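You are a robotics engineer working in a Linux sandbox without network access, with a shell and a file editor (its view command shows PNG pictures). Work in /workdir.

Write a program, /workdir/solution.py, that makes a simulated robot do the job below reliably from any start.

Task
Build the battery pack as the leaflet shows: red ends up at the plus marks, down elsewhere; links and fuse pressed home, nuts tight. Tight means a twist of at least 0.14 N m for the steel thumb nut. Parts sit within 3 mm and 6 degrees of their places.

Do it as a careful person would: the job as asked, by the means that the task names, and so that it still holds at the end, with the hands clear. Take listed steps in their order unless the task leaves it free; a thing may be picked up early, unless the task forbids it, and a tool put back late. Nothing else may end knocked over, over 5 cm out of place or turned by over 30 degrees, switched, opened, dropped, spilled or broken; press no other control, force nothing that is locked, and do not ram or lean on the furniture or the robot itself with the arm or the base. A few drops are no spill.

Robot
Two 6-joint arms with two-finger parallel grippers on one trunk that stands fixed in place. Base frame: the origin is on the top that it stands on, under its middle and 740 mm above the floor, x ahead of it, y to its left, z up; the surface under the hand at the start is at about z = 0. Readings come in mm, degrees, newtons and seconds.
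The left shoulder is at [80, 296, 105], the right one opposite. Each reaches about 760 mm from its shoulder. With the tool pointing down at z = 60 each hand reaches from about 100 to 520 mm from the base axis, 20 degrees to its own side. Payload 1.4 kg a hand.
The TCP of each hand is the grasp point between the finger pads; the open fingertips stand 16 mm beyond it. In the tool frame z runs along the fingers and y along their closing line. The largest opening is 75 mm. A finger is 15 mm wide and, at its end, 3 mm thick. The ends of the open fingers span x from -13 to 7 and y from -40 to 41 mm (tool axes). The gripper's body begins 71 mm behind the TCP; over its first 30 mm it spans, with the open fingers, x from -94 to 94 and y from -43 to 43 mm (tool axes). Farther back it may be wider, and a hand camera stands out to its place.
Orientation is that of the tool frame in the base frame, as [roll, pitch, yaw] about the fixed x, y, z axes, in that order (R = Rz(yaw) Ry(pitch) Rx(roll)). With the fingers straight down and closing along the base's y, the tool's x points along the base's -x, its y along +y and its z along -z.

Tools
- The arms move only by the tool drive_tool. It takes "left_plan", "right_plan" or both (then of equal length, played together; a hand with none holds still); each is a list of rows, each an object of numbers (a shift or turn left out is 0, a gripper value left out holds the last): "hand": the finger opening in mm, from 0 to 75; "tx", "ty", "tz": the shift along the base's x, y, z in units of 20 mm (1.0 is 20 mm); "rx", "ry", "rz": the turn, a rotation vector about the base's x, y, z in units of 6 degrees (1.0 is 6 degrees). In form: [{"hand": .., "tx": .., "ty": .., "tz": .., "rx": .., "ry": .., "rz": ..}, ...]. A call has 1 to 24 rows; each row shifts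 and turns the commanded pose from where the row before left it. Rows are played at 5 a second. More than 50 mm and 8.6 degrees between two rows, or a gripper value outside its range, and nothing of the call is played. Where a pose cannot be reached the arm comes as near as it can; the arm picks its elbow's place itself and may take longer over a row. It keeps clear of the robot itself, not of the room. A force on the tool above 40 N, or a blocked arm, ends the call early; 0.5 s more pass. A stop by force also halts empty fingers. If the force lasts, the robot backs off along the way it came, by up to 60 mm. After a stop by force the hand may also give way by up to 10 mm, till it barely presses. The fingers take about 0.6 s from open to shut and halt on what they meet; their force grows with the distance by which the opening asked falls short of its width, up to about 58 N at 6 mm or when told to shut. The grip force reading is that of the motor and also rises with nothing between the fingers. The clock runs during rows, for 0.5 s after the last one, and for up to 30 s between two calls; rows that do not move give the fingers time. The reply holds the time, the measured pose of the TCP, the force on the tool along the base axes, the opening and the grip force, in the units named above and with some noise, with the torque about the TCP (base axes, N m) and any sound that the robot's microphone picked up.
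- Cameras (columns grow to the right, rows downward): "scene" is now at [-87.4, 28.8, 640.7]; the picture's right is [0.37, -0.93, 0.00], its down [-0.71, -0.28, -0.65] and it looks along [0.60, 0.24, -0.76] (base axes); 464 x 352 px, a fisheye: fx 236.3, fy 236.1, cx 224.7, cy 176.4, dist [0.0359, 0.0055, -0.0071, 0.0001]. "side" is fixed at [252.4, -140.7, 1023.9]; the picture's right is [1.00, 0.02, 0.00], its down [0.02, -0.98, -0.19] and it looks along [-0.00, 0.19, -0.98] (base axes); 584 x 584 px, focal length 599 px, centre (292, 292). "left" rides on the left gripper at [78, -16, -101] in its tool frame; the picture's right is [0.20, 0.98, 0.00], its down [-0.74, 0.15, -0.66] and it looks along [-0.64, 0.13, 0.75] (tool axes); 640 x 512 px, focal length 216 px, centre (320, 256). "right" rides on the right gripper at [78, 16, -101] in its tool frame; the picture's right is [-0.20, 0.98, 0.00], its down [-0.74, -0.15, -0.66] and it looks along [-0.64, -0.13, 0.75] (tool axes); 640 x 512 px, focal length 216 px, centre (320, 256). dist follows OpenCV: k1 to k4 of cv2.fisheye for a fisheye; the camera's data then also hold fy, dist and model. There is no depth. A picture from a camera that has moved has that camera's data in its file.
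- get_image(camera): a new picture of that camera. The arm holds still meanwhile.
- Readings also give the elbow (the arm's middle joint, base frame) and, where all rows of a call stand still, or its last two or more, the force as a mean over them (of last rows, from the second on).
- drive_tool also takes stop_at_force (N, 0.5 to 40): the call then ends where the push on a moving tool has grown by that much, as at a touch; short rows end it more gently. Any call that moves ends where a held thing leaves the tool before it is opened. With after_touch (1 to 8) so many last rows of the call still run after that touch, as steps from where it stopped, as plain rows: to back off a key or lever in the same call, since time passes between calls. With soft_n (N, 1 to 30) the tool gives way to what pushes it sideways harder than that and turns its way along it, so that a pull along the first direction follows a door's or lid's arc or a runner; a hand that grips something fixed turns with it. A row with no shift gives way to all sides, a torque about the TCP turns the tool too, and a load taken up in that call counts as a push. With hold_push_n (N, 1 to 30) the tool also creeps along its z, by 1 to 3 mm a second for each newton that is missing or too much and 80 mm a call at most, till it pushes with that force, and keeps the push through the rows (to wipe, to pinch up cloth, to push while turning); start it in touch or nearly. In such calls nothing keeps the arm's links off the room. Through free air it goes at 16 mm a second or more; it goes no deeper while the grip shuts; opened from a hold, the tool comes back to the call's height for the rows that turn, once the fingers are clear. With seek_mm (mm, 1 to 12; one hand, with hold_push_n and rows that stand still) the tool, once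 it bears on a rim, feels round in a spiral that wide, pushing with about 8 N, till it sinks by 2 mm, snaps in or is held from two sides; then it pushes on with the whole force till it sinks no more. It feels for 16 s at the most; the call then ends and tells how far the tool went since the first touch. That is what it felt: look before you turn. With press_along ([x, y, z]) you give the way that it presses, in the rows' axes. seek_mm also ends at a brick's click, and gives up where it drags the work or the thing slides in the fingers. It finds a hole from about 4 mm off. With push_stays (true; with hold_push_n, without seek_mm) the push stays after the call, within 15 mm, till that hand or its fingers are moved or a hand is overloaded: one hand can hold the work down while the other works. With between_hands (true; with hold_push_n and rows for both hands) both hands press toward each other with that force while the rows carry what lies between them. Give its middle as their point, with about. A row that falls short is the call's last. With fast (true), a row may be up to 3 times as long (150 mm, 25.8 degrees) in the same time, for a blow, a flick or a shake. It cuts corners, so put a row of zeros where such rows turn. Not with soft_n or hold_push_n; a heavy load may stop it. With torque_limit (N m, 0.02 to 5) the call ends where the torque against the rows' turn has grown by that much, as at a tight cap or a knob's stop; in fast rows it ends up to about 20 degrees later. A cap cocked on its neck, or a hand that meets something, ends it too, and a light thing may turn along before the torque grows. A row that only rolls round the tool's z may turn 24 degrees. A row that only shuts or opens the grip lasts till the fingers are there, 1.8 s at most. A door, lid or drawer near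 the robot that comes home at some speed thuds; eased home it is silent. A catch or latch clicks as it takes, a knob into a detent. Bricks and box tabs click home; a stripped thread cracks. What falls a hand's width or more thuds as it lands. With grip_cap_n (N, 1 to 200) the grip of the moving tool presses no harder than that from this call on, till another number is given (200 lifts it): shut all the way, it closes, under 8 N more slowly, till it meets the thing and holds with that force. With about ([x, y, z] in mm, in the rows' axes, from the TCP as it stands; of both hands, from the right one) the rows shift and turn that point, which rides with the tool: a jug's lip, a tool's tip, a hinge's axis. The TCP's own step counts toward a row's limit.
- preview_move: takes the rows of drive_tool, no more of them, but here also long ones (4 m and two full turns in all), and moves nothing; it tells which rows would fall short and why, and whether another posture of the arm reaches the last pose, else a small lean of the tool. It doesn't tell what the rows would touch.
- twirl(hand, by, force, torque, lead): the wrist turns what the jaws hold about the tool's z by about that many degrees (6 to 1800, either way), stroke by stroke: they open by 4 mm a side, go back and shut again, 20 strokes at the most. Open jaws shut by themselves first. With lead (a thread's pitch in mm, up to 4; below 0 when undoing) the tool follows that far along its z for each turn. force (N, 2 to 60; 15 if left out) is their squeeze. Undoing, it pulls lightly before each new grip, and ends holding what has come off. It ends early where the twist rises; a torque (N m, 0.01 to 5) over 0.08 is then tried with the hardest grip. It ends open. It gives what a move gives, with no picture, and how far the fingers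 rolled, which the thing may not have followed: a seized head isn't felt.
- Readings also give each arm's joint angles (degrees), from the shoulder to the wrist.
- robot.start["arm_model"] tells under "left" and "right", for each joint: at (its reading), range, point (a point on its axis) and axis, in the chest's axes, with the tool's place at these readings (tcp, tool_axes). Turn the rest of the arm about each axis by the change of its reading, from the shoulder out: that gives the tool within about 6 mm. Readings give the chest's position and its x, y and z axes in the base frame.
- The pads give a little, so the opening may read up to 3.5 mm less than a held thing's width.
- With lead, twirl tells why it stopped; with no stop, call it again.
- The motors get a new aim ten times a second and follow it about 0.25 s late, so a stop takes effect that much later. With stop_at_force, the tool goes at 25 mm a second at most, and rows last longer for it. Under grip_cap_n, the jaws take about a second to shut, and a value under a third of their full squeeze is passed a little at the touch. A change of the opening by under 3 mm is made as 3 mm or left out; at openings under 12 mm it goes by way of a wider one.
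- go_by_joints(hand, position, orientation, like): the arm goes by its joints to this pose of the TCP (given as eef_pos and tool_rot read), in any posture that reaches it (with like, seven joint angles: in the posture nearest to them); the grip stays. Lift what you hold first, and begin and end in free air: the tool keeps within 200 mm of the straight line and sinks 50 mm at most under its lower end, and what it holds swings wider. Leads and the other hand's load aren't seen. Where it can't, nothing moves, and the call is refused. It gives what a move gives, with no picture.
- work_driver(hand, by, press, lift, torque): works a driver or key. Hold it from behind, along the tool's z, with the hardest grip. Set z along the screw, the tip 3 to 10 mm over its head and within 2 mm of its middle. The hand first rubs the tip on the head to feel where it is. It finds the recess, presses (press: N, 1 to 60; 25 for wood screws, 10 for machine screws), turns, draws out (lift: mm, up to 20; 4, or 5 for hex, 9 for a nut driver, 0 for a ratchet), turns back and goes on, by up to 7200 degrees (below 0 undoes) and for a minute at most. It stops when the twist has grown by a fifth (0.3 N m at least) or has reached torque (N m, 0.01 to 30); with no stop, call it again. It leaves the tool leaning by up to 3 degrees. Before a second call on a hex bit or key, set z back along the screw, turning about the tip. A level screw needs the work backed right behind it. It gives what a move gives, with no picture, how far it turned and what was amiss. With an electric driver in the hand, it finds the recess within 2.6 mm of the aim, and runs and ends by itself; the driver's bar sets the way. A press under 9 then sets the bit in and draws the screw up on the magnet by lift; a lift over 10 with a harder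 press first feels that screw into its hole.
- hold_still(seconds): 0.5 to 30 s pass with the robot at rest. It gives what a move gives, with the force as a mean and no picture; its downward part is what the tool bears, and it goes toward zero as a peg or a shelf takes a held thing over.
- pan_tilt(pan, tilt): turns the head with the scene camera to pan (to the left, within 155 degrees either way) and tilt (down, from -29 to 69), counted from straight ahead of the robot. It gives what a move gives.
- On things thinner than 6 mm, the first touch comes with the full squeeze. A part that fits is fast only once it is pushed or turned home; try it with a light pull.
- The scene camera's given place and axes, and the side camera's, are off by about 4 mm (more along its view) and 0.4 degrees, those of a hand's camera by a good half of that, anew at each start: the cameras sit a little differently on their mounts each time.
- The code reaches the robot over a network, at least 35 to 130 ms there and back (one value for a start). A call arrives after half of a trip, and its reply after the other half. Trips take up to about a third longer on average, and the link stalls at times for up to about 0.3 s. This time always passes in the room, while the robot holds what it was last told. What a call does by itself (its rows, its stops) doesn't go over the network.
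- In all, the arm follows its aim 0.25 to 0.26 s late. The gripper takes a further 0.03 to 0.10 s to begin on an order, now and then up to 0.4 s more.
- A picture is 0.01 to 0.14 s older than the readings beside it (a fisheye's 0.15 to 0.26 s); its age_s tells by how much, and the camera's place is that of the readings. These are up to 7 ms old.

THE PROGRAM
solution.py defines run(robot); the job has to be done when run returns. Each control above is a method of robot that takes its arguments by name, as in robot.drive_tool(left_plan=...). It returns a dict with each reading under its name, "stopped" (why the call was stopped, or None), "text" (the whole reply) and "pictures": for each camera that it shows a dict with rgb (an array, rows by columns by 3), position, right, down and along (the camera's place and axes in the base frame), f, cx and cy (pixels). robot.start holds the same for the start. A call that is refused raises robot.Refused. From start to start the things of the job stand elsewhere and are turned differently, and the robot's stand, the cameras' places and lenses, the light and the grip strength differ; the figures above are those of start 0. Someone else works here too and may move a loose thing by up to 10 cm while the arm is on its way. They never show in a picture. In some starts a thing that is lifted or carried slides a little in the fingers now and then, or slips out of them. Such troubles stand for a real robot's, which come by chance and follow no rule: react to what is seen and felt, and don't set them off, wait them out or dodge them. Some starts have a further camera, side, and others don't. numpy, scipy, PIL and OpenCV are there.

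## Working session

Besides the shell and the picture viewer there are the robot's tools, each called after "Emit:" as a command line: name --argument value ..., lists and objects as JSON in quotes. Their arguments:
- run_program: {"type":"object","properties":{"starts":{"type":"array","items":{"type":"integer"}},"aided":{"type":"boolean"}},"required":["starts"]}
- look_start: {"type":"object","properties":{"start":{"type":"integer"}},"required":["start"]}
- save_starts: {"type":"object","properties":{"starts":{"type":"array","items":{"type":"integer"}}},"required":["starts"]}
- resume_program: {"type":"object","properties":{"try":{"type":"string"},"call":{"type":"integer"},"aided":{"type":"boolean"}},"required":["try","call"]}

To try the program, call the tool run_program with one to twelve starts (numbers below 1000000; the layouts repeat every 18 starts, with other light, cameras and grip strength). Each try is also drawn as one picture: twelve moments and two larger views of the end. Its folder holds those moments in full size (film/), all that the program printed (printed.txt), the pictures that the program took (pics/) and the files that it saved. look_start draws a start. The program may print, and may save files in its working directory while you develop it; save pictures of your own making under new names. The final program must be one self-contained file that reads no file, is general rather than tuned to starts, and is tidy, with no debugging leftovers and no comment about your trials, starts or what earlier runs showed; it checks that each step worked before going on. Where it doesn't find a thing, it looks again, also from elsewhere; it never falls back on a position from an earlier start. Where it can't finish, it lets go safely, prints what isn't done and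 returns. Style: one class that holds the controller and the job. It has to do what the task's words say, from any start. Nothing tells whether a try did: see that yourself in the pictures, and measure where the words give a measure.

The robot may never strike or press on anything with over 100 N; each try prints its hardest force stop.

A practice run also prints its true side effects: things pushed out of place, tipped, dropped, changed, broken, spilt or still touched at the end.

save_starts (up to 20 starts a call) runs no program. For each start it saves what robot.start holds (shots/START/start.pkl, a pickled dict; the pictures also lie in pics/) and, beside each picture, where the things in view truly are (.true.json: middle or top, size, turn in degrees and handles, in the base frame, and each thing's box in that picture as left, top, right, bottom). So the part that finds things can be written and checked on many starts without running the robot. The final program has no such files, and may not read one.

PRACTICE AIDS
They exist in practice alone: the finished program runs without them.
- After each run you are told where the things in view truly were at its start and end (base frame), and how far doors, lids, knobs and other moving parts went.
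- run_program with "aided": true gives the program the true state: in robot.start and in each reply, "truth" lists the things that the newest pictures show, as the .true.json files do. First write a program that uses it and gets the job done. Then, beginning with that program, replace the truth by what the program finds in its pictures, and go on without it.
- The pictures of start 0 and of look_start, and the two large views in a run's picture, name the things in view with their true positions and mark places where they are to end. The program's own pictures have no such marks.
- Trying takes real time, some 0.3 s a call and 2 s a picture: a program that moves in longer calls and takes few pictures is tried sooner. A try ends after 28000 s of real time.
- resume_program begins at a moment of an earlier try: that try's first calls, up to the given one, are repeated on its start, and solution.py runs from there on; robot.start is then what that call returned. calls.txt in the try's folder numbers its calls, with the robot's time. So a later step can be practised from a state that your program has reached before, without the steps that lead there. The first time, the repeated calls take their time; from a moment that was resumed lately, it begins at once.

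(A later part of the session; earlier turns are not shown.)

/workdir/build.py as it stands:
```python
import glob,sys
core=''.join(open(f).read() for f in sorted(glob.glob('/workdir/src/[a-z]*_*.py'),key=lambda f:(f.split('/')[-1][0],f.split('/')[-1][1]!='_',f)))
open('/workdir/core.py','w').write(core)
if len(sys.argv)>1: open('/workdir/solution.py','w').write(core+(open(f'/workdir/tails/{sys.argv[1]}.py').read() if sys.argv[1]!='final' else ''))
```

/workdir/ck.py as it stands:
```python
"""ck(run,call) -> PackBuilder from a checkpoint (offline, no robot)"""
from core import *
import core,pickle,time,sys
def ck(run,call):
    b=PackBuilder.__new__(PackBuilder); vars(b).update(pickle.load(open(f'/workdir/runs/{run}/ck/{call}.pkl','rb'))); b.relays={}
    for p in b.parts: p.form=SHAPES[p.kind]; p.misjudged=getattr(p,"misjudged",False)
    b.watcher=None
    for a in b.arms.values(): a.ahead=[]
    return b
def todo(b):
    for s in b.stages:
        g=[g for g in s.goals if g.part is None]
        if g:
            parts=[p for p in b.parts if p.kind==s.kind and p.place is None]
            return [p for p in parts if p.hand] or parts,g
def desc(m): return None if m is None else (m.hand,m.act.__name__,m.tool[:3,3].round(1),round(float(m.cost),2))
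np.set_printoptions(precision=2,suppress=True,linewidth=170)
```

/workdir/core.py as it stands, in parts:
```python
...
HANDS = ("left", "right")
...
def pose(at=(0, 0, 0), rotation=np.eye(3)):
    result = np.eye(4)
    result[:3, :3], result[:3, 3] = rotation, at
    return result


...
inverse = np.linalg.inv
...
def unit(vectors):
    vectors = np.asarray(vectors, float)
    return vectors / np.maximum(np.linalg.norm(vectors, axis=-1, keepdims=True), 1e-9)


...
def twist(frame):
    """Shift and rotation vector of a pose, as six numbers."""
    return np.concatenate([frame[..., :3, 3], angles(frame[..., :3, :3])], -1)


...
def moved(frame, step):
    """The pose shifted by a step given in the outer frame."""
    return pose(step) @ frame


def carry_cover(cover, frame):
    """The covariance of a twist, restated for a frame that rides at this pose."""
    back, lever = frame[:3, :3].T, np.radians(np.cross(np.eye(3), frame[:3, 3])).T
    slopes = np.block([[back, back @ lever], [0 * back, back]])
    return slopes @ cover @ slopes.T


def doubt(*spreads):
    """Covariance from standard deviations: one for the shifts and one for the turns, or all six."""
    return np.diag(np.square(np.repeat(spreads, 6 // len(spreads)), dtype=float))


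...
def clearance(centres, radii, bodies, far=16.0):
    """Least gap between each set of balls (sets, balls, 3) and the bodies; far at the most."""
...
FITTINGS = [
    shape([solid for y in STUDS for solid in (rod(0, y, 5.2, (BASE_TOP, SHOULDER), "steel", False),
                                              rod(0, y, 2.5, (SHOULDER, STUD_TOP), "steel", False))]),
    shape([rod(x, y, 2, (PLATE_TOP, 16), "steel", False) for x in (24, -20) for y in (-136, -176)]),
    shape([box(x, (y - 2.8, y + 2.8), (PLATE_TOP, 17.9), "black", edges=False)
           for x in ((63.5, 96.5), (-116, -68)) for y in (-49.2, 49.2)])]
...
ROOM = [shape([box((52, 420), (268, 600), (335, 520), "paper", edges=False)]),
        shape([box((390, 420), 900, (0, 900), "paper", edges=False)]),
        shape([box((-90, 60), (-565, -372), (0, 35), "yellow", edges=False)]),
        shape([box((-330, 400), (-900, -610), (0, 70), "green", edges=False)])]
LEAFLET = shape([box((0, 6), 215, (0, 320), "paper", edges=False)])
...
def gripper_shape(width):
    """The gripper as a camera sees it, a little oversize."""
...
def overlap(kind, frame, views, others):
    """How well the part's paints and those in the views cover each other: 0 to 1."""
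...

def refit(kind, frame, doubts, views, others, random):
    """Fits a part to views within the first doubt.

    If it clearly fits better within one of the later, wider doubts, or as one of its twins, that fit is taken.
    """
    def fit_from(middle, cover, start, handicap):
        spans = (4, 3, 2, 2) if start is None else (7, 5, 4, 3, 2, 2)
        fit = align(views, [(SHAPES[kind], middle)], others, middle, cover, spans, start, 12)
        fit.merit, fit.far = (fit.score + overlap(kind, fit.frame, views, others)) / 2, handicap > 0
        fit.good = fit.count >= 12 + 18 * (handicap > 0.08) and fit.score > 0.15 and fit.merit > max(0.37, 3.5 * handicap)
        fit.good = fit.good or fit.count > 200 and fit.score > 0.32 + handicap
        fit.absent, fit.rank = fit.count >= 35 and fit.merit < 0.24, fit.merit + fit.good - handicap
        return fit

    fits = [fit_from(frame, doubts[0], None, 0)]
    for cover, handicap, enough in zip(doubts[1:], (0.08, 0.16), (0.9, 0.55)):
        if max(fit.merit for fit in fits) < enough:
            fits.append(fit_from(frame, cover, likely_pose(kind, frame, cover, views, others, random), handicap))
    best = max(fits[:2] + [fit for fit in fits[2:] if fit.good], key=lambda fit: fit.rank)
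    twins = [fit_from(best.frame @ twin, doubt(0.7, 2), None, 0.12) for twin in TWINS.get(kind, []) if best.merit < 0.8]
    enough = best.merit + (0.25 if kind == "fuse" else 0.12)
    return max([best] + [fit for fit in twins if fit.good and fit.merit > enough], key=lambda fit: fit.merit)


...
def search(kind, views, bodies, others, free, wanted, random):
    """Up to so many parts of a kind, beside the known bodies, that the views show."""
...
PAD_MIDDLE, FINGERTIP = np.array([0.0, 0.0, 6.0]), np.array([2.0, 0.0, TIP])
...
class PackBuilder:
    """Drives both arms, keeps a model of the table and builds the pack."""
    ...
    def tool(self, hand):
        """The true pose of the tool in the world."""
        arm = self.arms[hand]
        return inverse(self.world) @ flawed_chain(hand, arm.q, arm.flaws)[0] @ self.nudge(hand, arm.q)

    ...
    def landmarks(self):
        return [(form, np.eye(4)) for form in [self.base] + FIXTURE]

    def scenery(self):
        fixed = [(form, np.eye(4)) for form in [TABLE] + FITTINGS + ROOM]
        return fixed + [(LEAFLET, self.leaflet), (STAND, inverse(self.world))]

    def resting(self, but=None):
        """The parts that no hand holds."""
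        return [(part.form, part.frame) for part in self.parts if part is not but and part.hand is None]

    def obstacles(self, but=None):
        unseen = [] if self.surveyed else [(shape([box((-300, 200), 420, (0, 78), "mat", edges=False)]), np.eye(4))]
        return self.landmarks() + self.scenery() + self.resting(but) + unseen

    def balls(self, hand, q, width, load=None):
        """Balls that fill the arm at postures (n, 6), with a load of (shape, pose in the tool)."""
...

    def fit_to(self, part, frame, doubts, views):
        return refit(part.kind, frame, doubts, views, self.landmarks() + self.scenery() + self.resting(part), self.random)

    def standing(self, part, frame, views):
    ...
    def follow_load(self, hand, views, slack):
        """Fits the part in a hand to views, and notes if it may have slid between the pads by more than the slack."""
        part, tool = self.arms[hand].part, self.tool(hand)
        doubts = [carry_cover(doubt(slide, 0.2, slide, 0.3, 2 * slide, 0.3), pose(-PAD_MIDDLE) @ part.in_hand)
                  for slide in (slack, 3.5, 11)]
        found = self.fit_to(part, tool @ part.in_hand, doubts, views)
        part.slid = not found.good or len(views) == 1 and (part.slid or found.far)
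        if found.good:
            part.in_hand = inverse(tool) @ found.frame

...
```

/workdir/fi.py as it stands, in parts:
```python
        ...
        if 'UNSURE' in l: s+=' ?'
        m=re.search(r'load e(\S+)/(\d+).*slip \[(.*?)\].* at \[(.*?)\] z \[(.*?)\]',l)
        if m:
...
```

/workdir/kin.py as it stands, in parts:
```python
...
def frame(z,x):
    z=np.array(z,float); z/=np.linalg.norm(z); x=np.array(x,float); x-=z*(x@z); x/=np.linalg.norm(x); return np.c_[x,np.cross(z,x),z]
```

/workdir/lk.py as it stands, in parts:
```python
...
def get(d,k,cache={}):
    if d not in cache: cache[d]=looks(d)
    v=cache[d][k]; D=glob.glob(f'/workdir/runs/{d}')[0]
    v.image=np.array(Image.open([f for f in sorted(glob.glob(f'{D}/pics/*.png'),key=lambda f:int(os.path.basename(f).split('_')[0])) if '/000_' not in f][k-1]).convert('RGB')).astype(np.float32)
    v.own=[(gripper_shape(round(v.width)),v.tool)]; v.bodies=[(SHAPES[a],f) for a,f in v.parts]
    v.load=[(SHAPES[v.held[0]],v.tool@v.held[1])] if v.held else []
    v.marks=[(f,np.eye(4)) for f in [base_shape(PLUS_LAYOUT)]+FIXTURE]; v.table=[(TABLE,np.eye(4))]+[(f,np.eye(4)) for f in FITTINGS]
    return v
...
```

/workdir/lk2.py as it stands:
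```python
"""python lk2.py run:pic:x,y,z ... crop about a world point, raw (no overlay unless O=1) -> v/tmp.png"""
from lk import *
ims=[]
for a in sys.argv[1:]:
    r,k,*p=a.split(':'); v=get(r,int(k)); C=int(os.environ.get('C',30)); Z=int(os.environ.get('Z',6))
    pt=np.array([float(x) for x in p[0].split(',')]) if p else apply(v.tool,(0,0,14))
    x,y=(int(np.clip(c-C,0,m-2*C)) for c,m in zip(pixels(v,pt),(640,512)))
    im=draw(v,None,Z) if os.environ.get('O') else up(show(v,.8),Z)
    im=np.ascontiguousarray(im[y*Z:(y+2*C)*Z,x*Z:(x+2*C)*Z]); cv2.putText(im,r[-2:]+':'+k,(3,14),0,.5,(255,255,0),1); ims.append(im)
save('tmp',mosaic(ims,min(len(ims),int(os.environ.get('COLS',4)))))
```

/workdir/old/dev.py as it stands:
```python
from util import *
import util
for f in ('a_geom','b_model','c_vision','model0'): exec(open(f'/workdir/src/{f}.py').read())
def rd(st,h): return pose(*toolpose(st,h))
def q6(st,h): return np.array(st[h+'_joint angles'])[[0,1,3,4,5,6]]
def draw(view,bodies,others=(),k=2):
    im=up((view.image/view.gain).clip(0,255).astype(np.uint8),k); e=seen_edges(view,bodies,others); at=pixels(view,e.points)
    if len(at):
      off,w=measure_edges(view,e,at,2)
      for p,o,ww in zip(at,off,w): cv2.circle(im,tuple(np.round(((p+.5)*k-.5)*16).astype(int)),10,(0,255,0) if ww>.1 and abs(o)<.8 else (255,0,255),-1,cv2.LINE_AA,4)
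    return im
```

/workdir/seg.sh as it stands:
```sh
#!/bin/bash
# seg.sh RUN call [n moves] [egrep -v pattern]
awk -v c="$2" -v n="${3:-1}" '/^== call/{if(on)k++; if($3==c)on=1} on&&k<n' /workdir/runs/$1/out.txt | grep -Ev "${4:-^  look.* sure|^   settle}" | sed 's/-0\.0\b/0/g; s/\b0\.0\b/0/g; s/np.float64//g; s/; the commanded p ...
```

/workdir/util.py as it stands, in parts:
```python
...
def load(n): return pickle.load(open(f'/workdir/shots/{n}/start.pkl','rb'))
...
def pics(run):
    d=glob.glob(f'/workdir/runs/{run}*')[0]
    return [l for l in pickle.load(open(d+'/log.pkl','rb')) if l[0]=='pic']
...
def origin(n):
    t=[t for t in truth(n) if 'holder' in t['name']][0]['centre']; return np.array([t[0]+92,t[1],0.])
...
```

View /workdir/v/tmp.png

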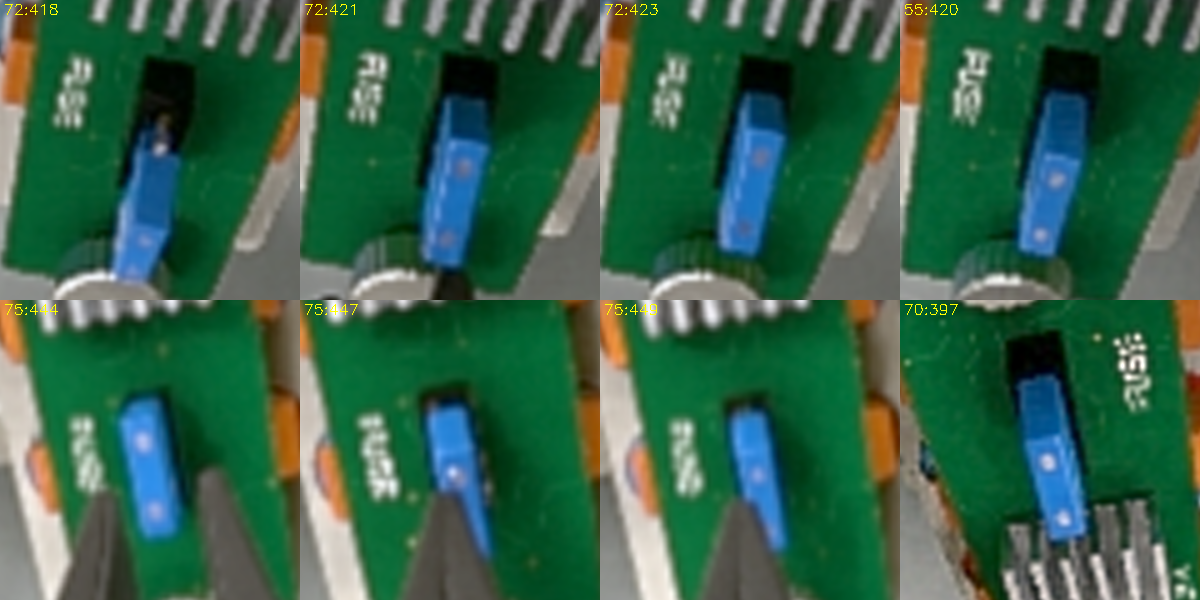

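```bash
cd /workdir && sed -n '1,30p;114,146p;180,230p;277,301p;341,382p' src/c2_find.py; ls runs/027_start76 runs/027_start76/pics
```

```text
# ---------------------------------------------------------------- finding parts

WORK_LOW, WORK_HIGH = np.array([-390.0, -560, 0]), np.array([300.0, 580, 125])
LEVELS = (0.0, PLATE_TOP, 18.0, 22.0)
SIDEWAYS, UPSIDE_DOWN, UPRIGHT = spin(x=90), spin(x=180), np.eye(4)
LEANING = [spin(x=52), spin(x=130), spin(y=28) @ SIDEWAYS, spin(y=-28) @ SIDEWAYS]
# Poses in which a part fills nearly the same room.
TWINS = {"link": [shift(z=5) @ spin(x=angle) @ shift(z=-5) for angle in (90, 180, 270)],
         "fuse": [shift(z=11.1) @ UPSIDE_DOWN], "board": [spin(z=180)]}


def looks(paint, anchor, size, rests, slack):
    """How a kind is searched for: the paint, place and size of a telling blob, and its ways to lie.

    A part that seems within slack degrees of lying flat is also tried flat.
    """
    return SimpleNamespace(paint=paint, anchor=np.array(anchor, float), size=size, rests=rests, slack=slack)


LOOKS = {"holder": looks("white", (0, 0, 6), (35, 150), [UPRIGHT], 8),
         "board": looks("green", (0, 0, 2), (20, 120), [UPRIGHT, spin(y=25), spin(y=-25)], 8),
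         "cell": looks("red", (0, 0, 60), (5, 26), [UPRIGHT, SIDEWAYS, UPSIDE_DOWN], 15),
         "link": looks("orange", (0, 0, 4), (9, 45), [SIDEWAYS, UPSIDE_DOWN, UPRIGHT] + LEANING, 15),
         "fuse": looks("fuse", (0, 0, 4), (6, 24), [SIDEWAYS, UPSIDE_DOWN] + LEANING, 20),
         "spacer": looks("black", (0, 0, 7), (7, 20), [UPRIGHT, SIDEWAYS], 25),
         "nut": looks("steel", (0, 0, 9), (7, 26), [UPRIGHT, SIDEWAYS, UPSIDE_DOWN], 20)}


def seeds(kind, proofs, free):
    """Places, best first, at which the rays through a kind's blobs meet in several views."""
    top = 32 if kind == "nut" else WORK_HIGH[2]
    heights, lines, (least, most) = np.arange(2.0, top, 2), [], LOOKS[kind].size
    for proof in proofs:
        view = proof.view
        for x, y, size in proof.blobs:
            line = on_level(view, np.tile((x, y), (len(heights), 1)), heights)
            depth = (line - view.frame[:3, 3]) @ view.frame[:3, 2]
            fits = (size * depth > least * view.f) & (size * depth < 1.4 * most * view.f)
            fits &= ((line > WORK_LOW) & (line < WORK_HIGH)).all(1)
            if fits.any():
                lines.append(np.where(fits[:, None], line, 1e4))
    if not lines:
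        return
    lines = np.array(lines)
    votes, hits, chances = np.zeros((3,) + lines.shape[:2])
    for proof in proofs:
        row, column, shown = lookup(proof, lines)
        depth = proof.depth[row, column]
        weight = shown * np.minimum(1, 250 / np.linalg.norm(lines - proof.view.frame[:3, 3], axis=2)) ** 3
        hits, chances = hits + shown * (depth > 0), chances + weight
        votes += weight * np.where(depth > 0, 1 + 0.08 * np.minimum(depth, 6), np.where(proof.explained[row, column], 0, -0.7))
    votes = np.where((hits >= 2) & (lines[..., 0] < 5e3), votes / (chances + 1), -9)
    best, found = votes.argmax(1), []
    for k in np.argsort(-votes.max(1)):
        point = lines[k, best[k]]
        if votes[k, best[k]] > 0.15 and all(np.linalg.norm(point - other) > 0.45 * most for other in found) and free(point):
            found.append(point)
            yield point


@functools.lru_cache(maxsize=None)
def set_down(form, frame, count=1):
    """The pose raised or lowered so that the part stands on the nearest levels of the workplace."""
    lowest = apply(frame, form.points)[:, 2].min() - 0.15
    return [moved(frame, (0, 0, level - lowest)) for level in sorted(LEVELS, key=lambda level: abs(level - lowest))[:count]]


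def poses_by_paint(kind, seed, proofs, flat, random):
    """Likely poses of a coloured part: its ways to lie at the seed are jostled, and the best live on."""
    form = SHAPES[kind]
    middle, size = pose(middle_of(form)), np.max(form.most - form.least)
    frames = pose(seed) @ ways_to_lie(kind, 15) @ pose(-LOOKS[kind].anchor)
    if flat:
        frames = np.array([low for frame in frames if np.abs(frame[2, :3]).max() > 0.99 for low in set_down(form, frame, 2)])
    frames = frames @ middle
    spread = np.array([2 + 0.15 * size, 2 + 0.15 * size, 0, 0, 0, 8] if flat else [2 + 0.1 * size] * 2 + [3, 8, 8, 8])
    for scale, survivors in zip(np.geomspace(1, 0.1, 9), (36, 24, 16, 12, 10, 8, 8, 6, 6)):
        count = 800 // len(frames) + 1
        moves = scale * spread * random.normal(size=(count, 6)) * (random.random((count, 6)) < 0.6)
        moves[0] = 0
        tries = np.repeat(frames[:, None], count, 1)
        tries[..., :3, :3] = Rotation.from_rotvec(moves[:, 3:], degrees=True).as_matrix() @ tries[..., :3, :3]
        tries[..., :3, 3] += moves[:, :3]
        merit = agreement(kind, proofs, tries.reshape(-1, 4, 4) @ inverse(middle), 0.5 + 0.05 * scale * size)
        merit, kept = merit.reshape(len(frames), -1), []
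        for k in np.argsort(-merit.max(1)):
            frame = tries[k, merit[k].argmax()]
            alike = [abs(frame[2, 3] - other[2, 3]) < 3.5 and apart(frame, other)[1] < 22 for other in kept]
            if len(kept) < survivors and not any(alike) and merit[k].max() > merit.max() - 0.3 * scale - 0.08:
                kept.append(frame)
        frames = np.array(kept)
    return list(frames @ inverse(middle)) if merit.max() > 0.45 else []


def poses_by_edges(kind, seed, views, others):
    """Likely poses of a steel part: where, lying flat near the seed, its edges meet most contrast."""
    form, steps, found = SHAPES[kind], grid((7.5, 11), (7.5, 11), 0), []
    level = PLATE_TOP if distance_to(FIXTURE[0], np.array([[seed[0], seed[1], 8.0]]))[0] < 0 else 0.0
    for way in ways_to_lie(kind, 24):
        frame = set_down(form, pose((seed[0], seed[1], level + 8)) @ way @ pose(-LOOKS[kind].anchor))[0]
        contrast = []
        for view in views:
            edges = seen_edges(view, [(form, frame)], others)
            if len(edges.points):
                slope = sample(view.slope, pixels(view, edges.points + steps[:, None]))
                contrast.append(np.minimum(np.abs((slope * edges.normal).sum(2)), 0.07))
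        if contrast:
            merit = np.hstack(contrast).mean(1)
            found.append((merit.max(), moved(frame, steps[merit.argmax()])))
    return [frame for merit, frame in sorted(found, key=lambda entry: -entry[0])[:3] if merit > 0.02]


def laid_flat(kind, frame):
    """The pose made level, if the part is near to resting on a level surface; else None."""
    form = SHAPES[kind]
    for rest in LOOKS[kind].rests:
        up = rest[2, :3] * (np.sign(rest[2, :3] @ frame[2, :3]) if abs(rest[2, 2]) < 0.01 or kind == "spacer" else 1)
        if form.round.all() and abs(rest[2, 2]) < 0.01:
            up = unit(frame[2, :3] * (1, 1, 0))
        if np.abs(rest[2, :3]).max() > 0.99 and up @ frame[2, :3] > np.cos(np.radians(LOOKS[kind].slack)):
            middle, lean = apply(frame, middle_of(form)), np.cross(frame[:3, :3] @ up, UP)
            level = pose(middle, turn(unit(lean) * np.degrees(np.arcsin(np.linalg.norm(lean))))) @ pose(-middle) @ frame
            flat = set_down(form, level)[0]
            return flat if apart(flat, level)[0] < 5 else None
    return None


def fit_resting(kind, frame, views, others, spans, flat):
    """Fits a part that lies about to the views: flat on a level, or else in any pose."""
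    form = SHAPES[kind]
    cover = level_doubt(frame, 4, 0.15, 0.15, 8) if flat else doubt(4, 8)
    found = align(views, [(form, frame)], others, frame, cover, spans)
    found.flat, found.overlap = flat, overlap(kind, found.frame, views, others)
    found.merit = (found.score + found.overlap) / 2 + 0.03 * flat
    return found


def best_fit(kind, frames, views, others, spans, allowed):
    """The best of the fits from these poses, each also tried flat; None if there is none."""
    form, fits = SHAPES[kind], []
    for frame in frames:
        fits.append(fit_resting(kind, frame, views, others, spans, False))
        flat = laid_flat(kind, frame if np.abs(frame[2, :3]).max() > 0.9999 else fits[-1].frame)
        if flat is not None:
            fits.append(fit_resting(kind, flat, views, others, spans[1:], True))
    fits = [fit for fit in fits if fit.count > 25 and fit.overlap > 0.33 and allowed(apply(fit.frame, middle_of(form)))
            and -2.5 < clearance(apply(fit.frame, form.points)[None], np.zeros(len(form.points)), others)[0] < 9]
    return max(fits, key=lambda fit: fit.merit, default=None)


def search(kind, views, bodies, others, free, wanted, random):
    """Up to so many parts of a kind, beside the known bodies, that the views show."""
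    proofs, form, found = [evidence(view, bodies, LOOKS[kind].paint) for view in views], SHAPES[kind], []

    def vacant(point):
        return free(point) and all(distance_to(form, apply(inverse(fit.frame), [point]))[0] > 3 for fit in found)

    for seed in itertools.islice(seeds(kind, proofs, vacant), wanted + 10):
        known = others + [(form, fit.frame) for fit in found]
        best = views_of(seed, min(35, np.max(form.most - form.least) / 2), views, known, 4)
        if len(best) < 2:
            continue
        near, fit = [proof for proof in proofs if id(proof.view) in map(id, best)], None
        if kind == "nut":
            fit = best_fit(kind, poses_by_edges(kind, seed, best[:3], known), best, known, (3, 2, 2), vacant)
        for flat in (True, False):
            if kind != "nut" and (fit is None or fit.merit < 0.85):
                frames = poses_by_paint(kind, seed, near, flat, random)
                frames = sorted(frames, key=lambda frame: -overlap(kind, frame, best[:3], known))[:2]
                frames += [frame @ twin for frame in frames[:1] for twin in TWINS.get(kind, [])]
                other = best_fit(kind, frames, best, known, (5, 4, 3, 2, 2), vacant)
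                fit = other if fit is None or other is not None and other.merit > fit.merit else fit
        if fit is not None and fit.merit > {"nut": 0.66, "spacer": 0.55}.get(kind, 0.45):
            found.append(fit)
        if sum(fit.merit > 0.7 for fit in found) >= wanted:
            break
    return sorted(found, key=lambda fit: -fit.merit)[:wanted]


runs/027_start76:
calls.txt
ck
film
film.png
looks.pkl
out.txt
pics
printed.txt
solution.py

runs/027_start76/pics:
000_left.json
000_left.png
000_right.json
000_right.png
000_scene.json
000_scene.png
000_side.json
000_side.png
002_scene.json
002_scene.png
```

View /workdir/runs/027_start76/film.png

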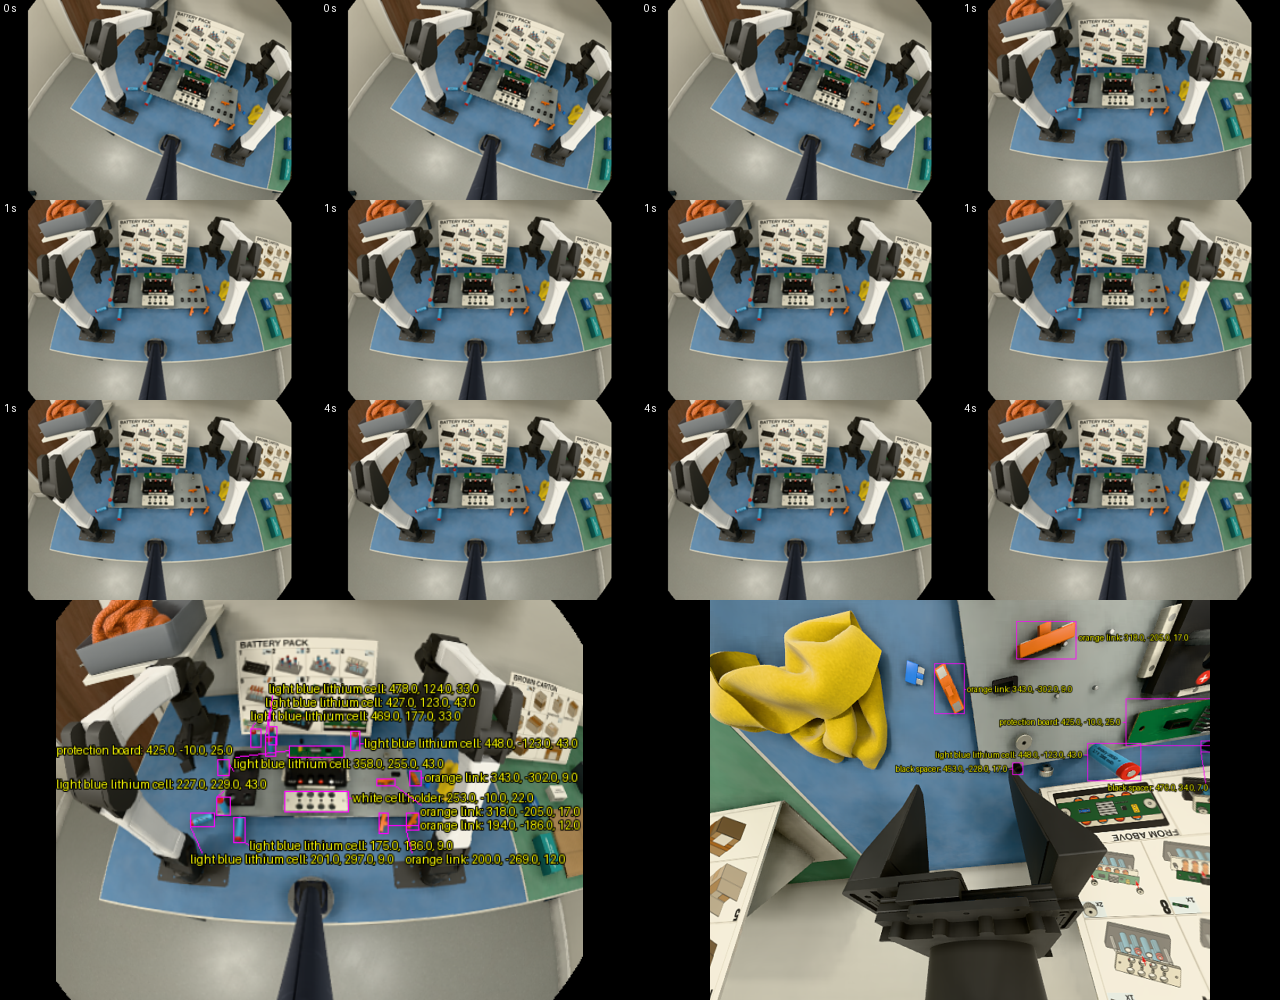

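Emit:
save_starts --starts '[76]'

```text
shots/76: start.pkl, pics/000_scene.true.json, pics/000_right.true.json, pics/000_left.true.json, pics/000_side.true.json
```

```bash
cd /workdir && cat dry.py | head -60; cat util.py | head -30
```

```text
"""dry run without physics/pictures: checks control flow, plans and routes. python dry.py n.."""
from dev import *
import core,sys
class Dry:
    def __init__(s,b): s.b=b; s.T={h:b.arms[h].read.copy() for h in HANDS}; s.w={h:75. for h in HANDS}; s.t=0; s.grip=0; s.frame=None; s.calls=0
    def reply(s,text='',stopped=None):
        r=dict(text=text,stopped=stopped,time=s.t); s.calls+=1
        for h in HANDS: r.update({h+'_eef_pos':s.T[h][:3,3].tolist(),h+'_tool_rot':Rotation.from_matrix(s.T[h][:3,:3]).as_euler('xyz',degrees=True).tolist(),h+'_width':s.w[h],h+'_ft_force':[0,0,0],h+'_torque':[0,0,0],h+'_finger_force':0})
        return r
    def drive_tool(s,left_plan=None,right_plan=None,**k):
        text=''
        for h,plan in zip(HANDS,(left_plan,right_plan)):
            if not plan: continue
            assert 1<=len(plan)<=24
            for r in plan:
                d=np.array([r.get(a,0) for a in('tx','ty','tz','rx','ry','rz')])*np.repeat([20,6],3); assert np.linalg.norm(d[:3])<=50 and np.linalg.norm(d[3:])<=8.6
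                s.T[h]=pose(s.T[h][:3,3]+d[:3],turn(d[3:])@s.T[h][:3,:3]); s.t+=.2
                if 'hand' in r: assert 0<=r['hand']<=75; s.w[h]=r['hand'] or s.grip-1
            if 'hold_push_n' in k and 'seek_mm' not in k and s.b.arms[h].part:
                s.T[h][:3,3]+=np.array(k['press_along'])*s.b.load_miss(h,s.frame)[2]; text='heard: snap'*(s.b.arms[h].part.kind in LATCHED)
        s.turn=getattr(s,'turn',0)+('torque_limit' in k)*len(left_plan or right_plan)*7.5; s.t+=.6; stop='the torque grew' if 'torque_limit' in k and s.turn>2600 else None
        if stop and k['torque_limit']>.2: s.turn=0
        return s.reply(text,stop)
    def twirl(s,**k): return s.reply('','tight')
def look(self,hand):
    t=self.tool(hand); self.robot.t+=.3; return SimpleNamespace(hand=hand,tool=t,own=self.hand_bodies(hand),frame=t@self.arms[hand].mount,sure=True)
PackBuilder.look=look
core.refit=lambda kind,frame,*a: SimpleNamespace(frame=frame,count=50,merit=.9,score=.9,cover=doubt(.1,.1),good=True,far=False,absent=False)
_ci=PackBuilder.close_in; _fi=PackBuilder.fit_in
def close_in(self,hand,part,grip,*a): self.robot.grip=grip.width; return _ci(self,hand,part,grip,*a)
def fit_in(self,m): self.robot.frame=m.goal.frame; return _fi(self,m)
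PackBuilder.close_in=close_in; PackBuilder.fit_in=fit_in
class Skip(Exception): pass
def find_again(self,part,goals): raise Skip()
PackBuilder.find_again=find_again
if __name__=='__main__':
  for n in map(int,sys.argv[1:]):
    b=loaded(n); b.views=b.fingers=None; b.parts,b.leaflet=pickle.load(open(f'v/parts{n}.pkl','rb')); b.robot=Dry(b); t=time.time()
    for p in b.parts: p.regrips=0; p.misjudged=False; p.form=SHAPES[p.kind]
    for h in HANDS: b.arms[h].nudge=None; b.robot.T[h]=chain(h,PARKED)[0]
    b.note(b.robot.reply()); stages=b.leaflet_steps()
    for st in stages:
        b.stages=[st]
        if os.environ.get('K') and st.kind not in os.environ['K']:
            for g,p in zip(st.goals,[p for p in b.parts if p.kind==st.kind and p.place is None]): p.frame=g.frame; p.place=g; g.part=p
            continue
        try: b.assemble()
        except Skip:
            for g in st.goals:
                if g.part is None:
                    p=next(p for p in b.parts if p.kind==st.kind and p.place is None); p.frame=g.frame; p.place=g; g.part=p; p.hand=None
            for h in HANDS: b.arms[h].part=None
    print(n,'sim %.0f calls %d cpu %.0f'%(b.robot.t,b.robot.calls,time.time()-t))
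import numpy as np, cv2, pickle, json, glob, os
from PIL import Image
def load(n): return pickle.load(open(f'/workdir/shots/{n}/start.pkl','rb'))
def truth(n):
    out={}
    for f in glob.glob(f'/workdir/shots/{n}/pics/*.true.json'):
        for t in json.load(open(f))['things']:
            out[(t['name'],tuple(t['centre']))]=t
    return list(out.values())
def save(name,rgb): Image.fromarray(np.ascontiguousarray(rgb).astype(np.uint8)).save('/workdir/v/'+name+'.png')
def up(rgb,k): return cv2.resize(rgb,None,fx=k,fy=k,interpolation=cv2.INTER_CUBIC)
def mosaic(ims,cols):
    h=max(i.shape[0] for i in ims); w=max(i.shape[1] for i in ims)
    rows=(len(ims)+cols-1)//cols
    M=np.zeros((rows*h,cols*w,3),np.uint8)
    for k,i in enumerate(ims):
        if i.ndim==2: i=np.dstack([i]*3)
        M[k//cols*h:k//cols*h+i.shape[0],k%cols*w:k%cols*w+i.shape[1]]=i
    return M
def ray(p,uv):
    u,v=uv; x=(u-p['cx'])/p['f']; y=(v-p['cy'])/p.get('fy',p['f'])
    if p.get('model')=='fisheye':
        td=np.hypot(x,y); t=td; k=p['dist']
        for _ in range(10): t=td/(1+k[0]*t**2+k[1]*t**4+k[2]*t**6+k[3]*t**8)
        s=np.tan(t)/td; x*=s; y*=s
    d=np.array(p['right'])*x+np.array(p['down'])*y+np.array(p['along']); return np.array(p['position']),d/np.linalg.norm(d)
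def tri(*obs):
    A=np.zeros((3,3)); b=np.zeros(3)
    for p,uv in obs:
        o,d=ray(p,uv); M=np.eye(3)-np.outer(d,d); A+=M; b+=M@o
```

```bash
cd /workdir && cat > t39.py <<'E'
from ck import *
from util import *
def first(n):
    s=load(n); b=PackBuilder(SimpleNamespace(start=s)); b.world=pose(origin(n%18)); return b
if __name__=='__main__':
  for n in list(range(19))+[21,26,32,43,76]:
    b=first(n); out=''
    for h in HANDS:
        q=b.arms[h].q; ob=b.obstacles(); sets=[[(ROOM[0],np.eye(4))],[(LEAFLET,b.leaflet)],[ob[-1],(FITTINGS[0],np.eye(4))]]
        def g(q): return np.array([clearance(*b.balls(h,q,75),s,99.).min() for s in sets]).round().astype(int)
        out+=' %s %s gaps %s'%(h[0],b.tool(h)[:3,3].round().astype(int),g(q[None]))
    print(n,out)
E
python t39.py
```

```text
0  l [ 44 179 132] gaps [39 19 38] r [  53 -338  131] gaps [99 78 37]
1  l [-57 472 126] gaps [-13  99  34] r [ 103 -288  131] gaps [99 14 37]
2  l [ 13 357 295] gaps [-23  99  72] r [ 102 -237  132] gaps [ 99 -15  38]
3  l [-106  622  138] gaps [52 99 84] r [  52 -138  130] gaps [99  5 35]
4  l [-45 252 131] gaps [-14  99  37] r [  54 -287  131] gaps [99 44 37]
5  l [103 207 136] gaps [ 16 -40  42] r [ 104 -388  131] gaps [99 99 37]
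6  l [-107  521  131] gaps [27 99 72] r [  53 -238  131] gaps [99 13 37]
7  l [ 12 407 295] gaps [-23  99  72] r [ 103 -187  131] gaps [ 99 -41  37]
8  l [ 52 157 133] gaps [66  8 39] r [  53 -438  131] gaps [99 99 38]
9  l [ 45 179 132] gaps [39 19 37] r [  53 -338  131] gaps [99 78 37]
10  l [-108  521  131] gaps [28 99 72] r [  52 -237  131] gaps [99 13 37]
11  l [ 53 157 134] gaps [66  8 40] r [  52 -437  132] gaps [99 99 38]
12  l [-36 357 113] gaps [-23  99  19] r [  53 -237  131] gaps [99 13 37]
13  l [ 44 179 132] gaps [39 19 38] r [  54 -337  131] gaps [99 77 37]
14  l [ 54 157 133] gaps [66  8 39] r [  54 -436  131] gaps [99 99 37]
15  l [ 43 179 132] gaps [39 19 37] r [  54 -337  131] gaps [99 77 37]
16  l [-106  521  130] gaps [28 99 71] r [  54 -238  131] gaps [99 13 37]
17  l [ 43 179 134] gaps [39 20 39] r [  52 -338  132] gaps [99 78 38]
18  l [ 44 179 132] gaps [39 19 38] r [  53 -338  131] gaps [99 78 37]
21  l [-107  621  138] gaps [52 99 84] r [  53 -138  130] gaps [99  5 36]
26  l [ 52 157 133] gaps [66  8 39] r [  53 -438  131] gaps [99 99 37]
32  l [ 54 157 133] gaps [66  8 38] r [  54 -437  131] gaps [99 99 37]
43  l [ 13 407 295] gaps [-24  99  72] r [ 103 -187  131] gaps [ 99 -41  37]
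76  l [-45 252 131] gaps [-14  99  37] r [  54 -288  131] gaps [99 44 36]
```

```bash
cd /workdir && grep -h "out of reach" runs/027_*/out.txt | head -1; grep -h "out of reach" runs/02[5-7]_*/out.txt | wc -l; grep -h "drive_tool\]" runs/02[5-7]_*/out.txt | sed 's/.*drive_tool\] //; s/[-0-9.]\+/N/g; s/left\|right/H/g' | cut -c1-90 | sort | uniq -c | sort -rn | head -20; cat > /tmp/st.py <<'E'
import re,glob,numpy as np
R=[]
for f in sorted(glob.glob('/workdir/runs/02[67]_start*/out.txt')):
    for l in open(f):
        if l.startswith('== call'): cur=l.split()[4]+l.split()[2]
        if l.startswith('   settle'):
            n=int(l.split()[1]); a,b=[np.array(x.split(),float) for x in re.findall(r'\[(.*?)\]',l)]
            R.append((n,np.linalg.norm(a),np.linalg.norm(b),np.linalg.norm(a-b),f[-10:-8]+cur))
A=np.array([r[:4] for r in R]); print(np.bincount(A[:,0].astype(int)))
S=A[A[:,0]>=6]; print(np.percentile(S[:,2],[10,50,75,90,97,99]))
print([ (r[4],round(r[1],1),round(r[2],1)) for r in R if r[0]>=6 and r[2]>1.5 and r[3]<0.8*r[2]+0.5])
E
python /tmp/st.py | sed 's/np.float64//g'
```

```text
   [885 drive_tool] left hand out of reach, approached as far as the arm can: row 1 (row 1: the arm would meet the robot's body; short by 4.0 mm and 0.0 degrees)
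130
    395 hardest press of base, trunk or arm so far: N N
    107 heard: snap
     83 stopped in row N (H hand): the torque grew by the amount asked; the commanded pose is now 
     70 the H tool went since the first touch: [N, N, N]
     53 H hand out of reach, approached as far as the arm can: row N (row N: joint N at its end (N
     50 H hand out of reach, approached as far as the arm can: row N (row N: the arm would meet th
     18 stopped in row N (H hand): the force on the tool passed its limit at N N (the readings are
     12 stopped in row N (H hand): it sank and bears again, or is held from two sides; the command
     10 stopped in row N (H hand): the held thing H the tool; the commanded pose is now the measur
      5 the H forearm leant on something, up to N N
      3 the H upper arm leant on something, up to N N
      3 stopped in row N (H hand): the arm was blocked; the commanded pose is now the measured one
      2 heard: thud
[  0 749 450 231 162 114 435]
[0.45825757 0.94339811 1.25098523 1.78659108 2.30854915 3.10626875]
[('79link314', (3.7), (6.8)), ('79link704', (2.4), (2.4)), ('80board228', (1.0), (1.9)), ('70board921', (1.5), (1.8)), ('71cell64', (0.5), (1.7)), ('71link732', (1.7), (1.7)), ('78cell66', (1.4), (1.9)), ('78cell144', (1.3), (3.2)), ('78nut1212', (3.1), (1.9))]
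```

```bash
cd /workdir && grep -c "passed its limit" runs/02[5-7]_*/out.txt | grep -v ':0' | tr '\n' ' '; grep "leant" runs/02[5-7]_*/out.txt | cut -c6-110; grep -c "out of reach" runs/027_*/out.txt | grep -v ':0'| tr '\n' ' '; sed -n '/^def holds/,/^def [a-z_]*(.*):$/p;/^def far_off/,/^$/p;/^def present_grip/,/^$/p' src/d_grips.py; grep -A3 "^def finger_back" src/*.py; sed -n '147,156p' src/c2_find.py; sed -n '241,254p' src/c_vision.py; grep -n "^SEAT\|^ROWS\|^PLATE_TOP\|^STUD" src/b2_things.py
```

```text
runs/025_start54/out.txt:3 runs/025_start56/out.txt:1 runs/025_start63/out.txt:1 runs/025_start66/out.txt:1 runs/026_start79/out.txt:11 runs/027_start69/out.txt:1 025_start66/out.txt:   [3 drive_tool] the left forearm leant on something, up to 10 N
025_start66/out.txt:   [4 drive_tool] the left forearm leant on something, up to 7 N
026_start73/out.txt:   [3 drive_tool] the left forearm leant on something, up to 4 N
027_start71/out.txt:   [879 drive_tool] the left upper arm leant on something, up to 23 N
027_start71/out.txt:   [880 drive_tool] the left upper arm leant on something, up to 35 N
027_start71/out.txt:   [881 drive_tool] the left upper arm leant on something, up to 35 N
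027_start76/out.txt:   [3 drive_tool] the left forearm leant on something, up to 28 N
027_start76/out.txt:   [4 drive_tool] the left forearm leant on something, up to 26 N
runs/027_start74/out.txt:16 runs/027_start77/out.txt:2 def present_grip(part):
    """The way in which a hand holds this part, as a list of one grip."""
    return [SimpleNamespace(approach=inverse(part.in_hand), width=part.grip.width, cost=0.0, number=0)]

def holds(width, grip):
    """Whether shut fingers that read this opening have a part between them in this grip."""
    return max(1.5, grip.width - 4.5) < width < grip.width + 2


def approach_gaps(tools, width, other_width):
src/b2_things.py:def finger_back(z):
src/b2_things.py-    return np.interp(z, [-58, -50, -36, -18, -5, 8, 13, 16], [-94, -75, -52, -34, -22.5, -10.8, -7, -3])
src/b2_things.py-
src/b2_things.py-
def probes(kind):
    """Points just under the skin of a kind, for each paint by which it is known."""
    form, found = SHAPES[kind], {}
    inset = form.points - np.clip(form.points - ((form.low + form.high) / 2)[form.owner], -0.5, 0.5)
    for paint in {form.paint[0], *np.intersect1d(form.paint, VIVID)}:
        points = inset[(form.paint[form.owner] == paint) & form.bulky[form.owner]]
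        found[paint] = points[np.random.default_rng(0).permutation(len(points))[:48 if paint == form.paint[0] else 12]]
    return found


def best_shift(view, bodies, others, frame, steps, blur):
    """The frame moved by the one of these twists that best lays the bodies' edges on the picture."""
    edges = seen_edges(view, bodies, others)
    if len(edges.points) < 5:
        return frame
    few = np.linspace(0, len(edges.points) - 1, min(350, len(edges.points))).astype(int)
    edges = SimpleNamespace(**{name: value[few] for name, value in vars(edges).items()})
    local = apply(inverse(frame), edges.points)
    turns = Rotation.from_rotvec(steps[:, 3:], degrees=True).as_matrix()
    at = pixels(view, apply(frame, np.einsum("hij,nj->hni", turns, local) + steps[:, None, :3]))
    strength = edge_strength(cv2.GaussianBlur(view.image, (0, 0), 0.5 * blur), view, edges, at, blur)
    return frame @ untwist(steps[strength.mean(1).argmax()])


5:SEATS = [(x, y) for x in (18, -18) for y in (42, 14, -14, -42)]
6:ROWS, STUDS = (42, 14, -14, -42), (72, -72)
7:PLATE_TOP, BASE_TOP, SEAT_FLOOR, SHOULDER, STUD_TOP = 10.0, 27.0, 17.2, 74.0, 104.5
```

```bash
cd /workdir && grep -h -A6 "^def far_off" src/*.py; cat > /tmp/e1.py <<'E'
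import sys; sys.path.insert(0,'/workdir'); from ed import *
import os; os.system('rm -rf /workdir/old/src028; cp -r /workdir/src /workdir/old/src028')
sub('c2_','''def refit(kind, frame, doubts, views, others, random):
    """Fits a part to views within the first doubt.

    If it clearly fits better within one of the later, wider doubts, or as one of its twins, that fit is taken.
    """''','''def refit(kind, frame, doubts, views, others, random, guesses=()):
    """Fits a part to views within the first doubt.

    If it clearly fits better within one of the later, wider doubts, near one of the guessed poses or as one
    of its twins, that fit is taken. Steel is hardly known by its colour, so for a nut the edges count most.
    """''')
sub('c2_','''        fit.merit, fit.far = (fit.score + overlap(kind, fit.frame, views, others)) / 2, handicap > 0
''','''        paint = overlap(kind, fit.frame, views, others)
        fit.merit, fit.far = np.average([fit.score, paint], weights=(4 if kind == "nut" else 1, 1)), handicap > 0
''')
sub('c2_','''    best = max(fits[:2] + [fit for fit in fits[2:] if fit.good], key=lambda fit: fit.rank)
''','''    if fits[0].merit < 0.75:
        fits += [fit_from(guess, doubts[1] / 8, None, 0.08) for guess in guesses]
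    best = max(fits[:2] + [fit for fit in fits[2:] if fit.good], key=lambda fit: fit.rank)
''')
sub('e4_','''    def fit_to(self, part, frame, doubts, views):
        return refit(part.kind, frame, doubts, views, self.landmarks() + self.scenery() + self.resting(part), self.random)
''','''    def fit_to(self, part, frame, doubts, views, guesses=()):
        others = self.landmarks() + self.scenery() + self.resting(part)
        return refit(part.kind, frame, doubts, views, others, self.random, guesses)
''')
sub('e4_','''        found = self.fit_to(part, tool @ part.in_hand, doubts, views)
''','''        sunk = [tool @ moved(part.in_hand, -depth * unit(tool[2, :3] * (1, 0, 1))) for depth in (3, 6, 9, 12)]
        found = self.fit_to(part, tool @ part.in_hand, doubts, views, sunk)
''')
E
python /tmp/e1.py && python build.py && cat > t40.py <<'E'
"""replay load fits: python t40.py run:pic[+pic] ..."""
from lk import *
import time
def replay(r,ks,slack=0.2):
    vs=[get(r,k) for k in ks]; v=vs[0]; kind,ih=v.held
    for w in vs: w.own=[(gripper_shape(round(w.width)),w.tool),(gripper_shape(round(w.other[1])),w.other[0])]
    doubts=[carry_cover(doubt(s,0.2,s,0.3,2*s,0.3),pose(-PAD_MIDDLE)@ih) for s in (slack,3.5,11)]
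    sunk=[v.tool@moved(ih,-d*unit(v.tool[2,:3]*(1,0,1))) for d in (3,6,9,12)]
    f=refit(kind,v.tool@ih,doubts,vs,v.marks+v.table+v.bodies,np.random.default_rng(0),sunk); P=pose(PAD_MIDDLE)
    return f,twist(inverse(P)@inverse(v.tool)@f.frame@inverse(ih)@P)
if __name__=='__main__':
  for a in sys.argv[1:]:
    r,k=a.split(':'); t=time.time(); f,s=replay(r,[int(x) for x in k.split('+')]); print(a,'e%.2f/%d m%.2f'%(f.score,f.count,f.merit),f.good,f.far,s.round(1),'%.2fs'%(time.time()-t))
E
R=027_start78; python t40.py $R:386 $R:387 $R:388 $R:390+391 $R:394
```

```text
def far_off(first, second):
    """Whether a plan that was made for one pose no longer holds for the other."""
    return np.any(np.greater(apart(first, second), (7, 12)))


def between(first, second, share):
    rotation = turn(share * angles(second[:3, :3] @ first[:3, :3].T)) @ first[:3, :3]
027_start78:386 e0.89/52 m0.89 True True [-1.  -0.   0.6  0.   0.5 -0. ] 0.22s
027_start78:387 e0.69/54 m0.75 True True [ 1.1 -0.   6.   0.   0.2 -0. ] 0.18s
027_start78:388 e0.94/45 m0.92 True True [ 1.8 -0.   6.5 -0.   0.4  0. ] 0.20s
027_start78:390+391 e0.84/78 m0.83 True True [ 1.6 -0.   6.9 -0.   0.4  0. ] 0.45s
027_start78:394 e0.57/42 m0.50 True True [ 0.9 -0.   5.9  0.  -0.2  0. ] 0.25s
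```

```bash
cd /workdir && cat > t41.py <<'E'
"""regression: replay logged single-view load fits whose merit was < .78"""
from t40 import *
import re
jobs=[]
for f in sorted(glob.glob('/workdir/runs/027_start*/out.txt')):
    r=f.split('/')[-2]; pics=[]
    if r[-2:] in('71','78'): continue
    for l in open(f):
        if l.startswith('== call'): kind=l.split()[4]
        if l.startswith('  look'): pics=(pics+[int(l.split()[1])])[-2:]
        if l.startswith('   load'):
            e,o=map(float,re.search(r' e([\d.]+)/\d+ o([-\d.]+)',l).groups()); s=np.array(re.search(r'slip \[(.*?)\]',l)[1].split(),float)
            if (e+o)/2<.76 or kind=='nut': jobs.append((r,pics if l.startswith('   load2') else pics[-1:],kind,e,o,s))
side=int(sys.argv[1]); print(len(jobs)); t=time.time(); far={}
for r,ks,kind,e,o,s in jobs[side::2]:
    f,s2=replay(r,ks,0.4); far.setdefault(kind,[]).append(f.far)
    if f.good and np.hypot(*(s2-s)[[0,2]])>1.8: print(r,ks,kind,e,o,s[[0,2,4]],'->','e%.2f/%d m%.2f'%(f.score,f.count,f.merit),s2[[0,2,4]].round(1))
print({k:(int(sum(v)),len(v)) for k,v in far.items()},time.time()-t)
E
export OMP_NUM_THREADS=1 OPENBLAS_NUM_THREADS=1; python t41.py 0 > /tmp/a.txt & python t41.py 1 > /tmp/b.txt; wait; cat /tmp/a.txt /tmp/b.txt
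```

```text
Still running in the background as job /tmp/bash_jobs.1000/47d5f4bb1eb5 (pid 9601).
```

```bash
cd /workdir && ls runs/027_start78/film | tr '\n' ' '; cat /tmp/bash_jobs.1000/47d5f4bb1eb5/stdout; sed -n '79,104p' src/c2_find.py; W=100 ./seg.sh 027_start78 1306 2 XXX | grep look | head -14
```

```text
00_0s.png 01_49s.png 02_168s.png 03_267s.png 04_416s.png 05_794s.png 06_980s.png 07_1348s.png 08_1659s.png 09_2052s.png 10_2807s.png 11_3087s.png def steel_map(view):
    """Pixels that may show steel: grey ones on the mat and uneven ones on the smooth plate."""
    places = np.dstack(np.meshgrid(*map(np.arange, view.image.shape[1::-1])))
    plate, inner, outer = FIXTURE[0], True, False
    for height in (0, PLATE_TOP):
        off = (np.abs(on_level(view, places, height) - middle_of(plate)) - (plate.most - plate.least) / 2)[..., :2].max(2)
        inner, outer = (off < -3) & inner | (height == 0), (off < 2.5) | outer
    grey = np.isin(paint_map(view), [CODE["plate"], CODE["white"]])
    return grey & np.where(inner, np.linalg.norm(view.slope, axis=2) > 0.028, ~outer)


def evidence(view, bodies, paint):
    """The blobs of a paint that no known body explains, as a map and as a list of centres and sizes."""
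    reach, explained = known_map(view, bodies + view.own, paint)
    mask = ((steel_map(view) if paint == "steel" else paint_map(view) == CODE[paint]) & ~explained).astype(np.uint8)
    if paint in ("steel", "green", "white"):
        mask = cv2.morphologyEx(mask, cv2.MORPH_CLOSE, np.ones((7, 7)))
    outlines = [line for line in cv2.findContours(mask, cv2.RETR_EXTERNAL, cv2.CHAIN_APPROX_SIMPLE)[0]
                if cv2.contourArea(line) > 4]
    filled = cv2.drawContours(np.zeros_like(mask), outlines, -1, 1, cv2.FILLED)
    moments = [cv2.moments(line) for line in outlines]
    return SimpleNamespace(view=view, reach=reach, explained=explained, gaps={},
                           depth=cv2.distanceTransform(filled, cv2.DIST_L2, 3),
                           blobs=[(m["m10"] / m["m00"], m["m01"] / m["m00"], m["m00"] ** 0.5 + 1) for m in moments])


look 422 l sure 0.87/280 [-0.9 0.3 1.0 -0.3 -0.1 0.1] tcp [-166.1 114.5 77.5]
look 423 l sure 0.78/504 [0.3 0.2 -0.1 -0.1 0 0.1] tcp [-174.7 149.4 93.6]
look 424 l sure 0.74/125 [-0.8 1.1 0.1 -0.3 -0.1 0.1] tcp [-149.6 115.1 63.3]
look 425 l sure 0.78/386 [-0.9 0.3 0.2 -0.1 -0.1 0.3] tcp [-183.7 218.4 106.1]
look 426 l sure 0.85/197 [0 -0.5 0.3 0.1 0 0] tcp [-157.0 229.9 116.2]
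look 427 l sure 0.81/406 [-0.1 1.1 -1.1 -0.1 0 0] tcp [-214.5 126.9 106.4]
look 428 l sure 0.81/305 [0.1 1.4 -0.2 -0.3 -0.1 0] tcp [-180.0 41.8 113.0]
look 429 l sure 0.67/330 [0.5 1.3 0.5 -0.4 -0.1 -0.1] tcp [-148.9 88.2 105.7]
look 430 r sure 0.73/410 [0 -0.3 0.4 -0.1 0 0] tcp [-117.9 44.1 118.7]
look 431 r sure 0.81/297 [0 0.6 0.7 -0.2 0 0.3] tcp [-108.6 128.1 122.4]
look 432 r sure 0.97/154 [-0.5 0.6 -0.2 -0.2 0 0.1] tcp [-85.1 243.8 108.6]
look 433 l sure 0.90/444 [-0.1 0 0.1 -0.1 -0.1 0.1] tcp [-102.6 249.6 116.1]
look 434 l sure 0.90/70 [0.2 1.1 -0.3 -0.2 -0.1 -0.1] tcp [-59.7 333.3 110.6]
look 435 l sure 0.72/348 [0.8 -0.3 0.5 -0.1 0.2 -0.1] tcp [52.4 221.6 123.9]
```

```bash
cd /workdir && R=027_start78; C=128 Z=2 COLS=2 python lk2.py $R:428:-60,90,40 $R:435:0,90,40
```

```text
(no output)
```

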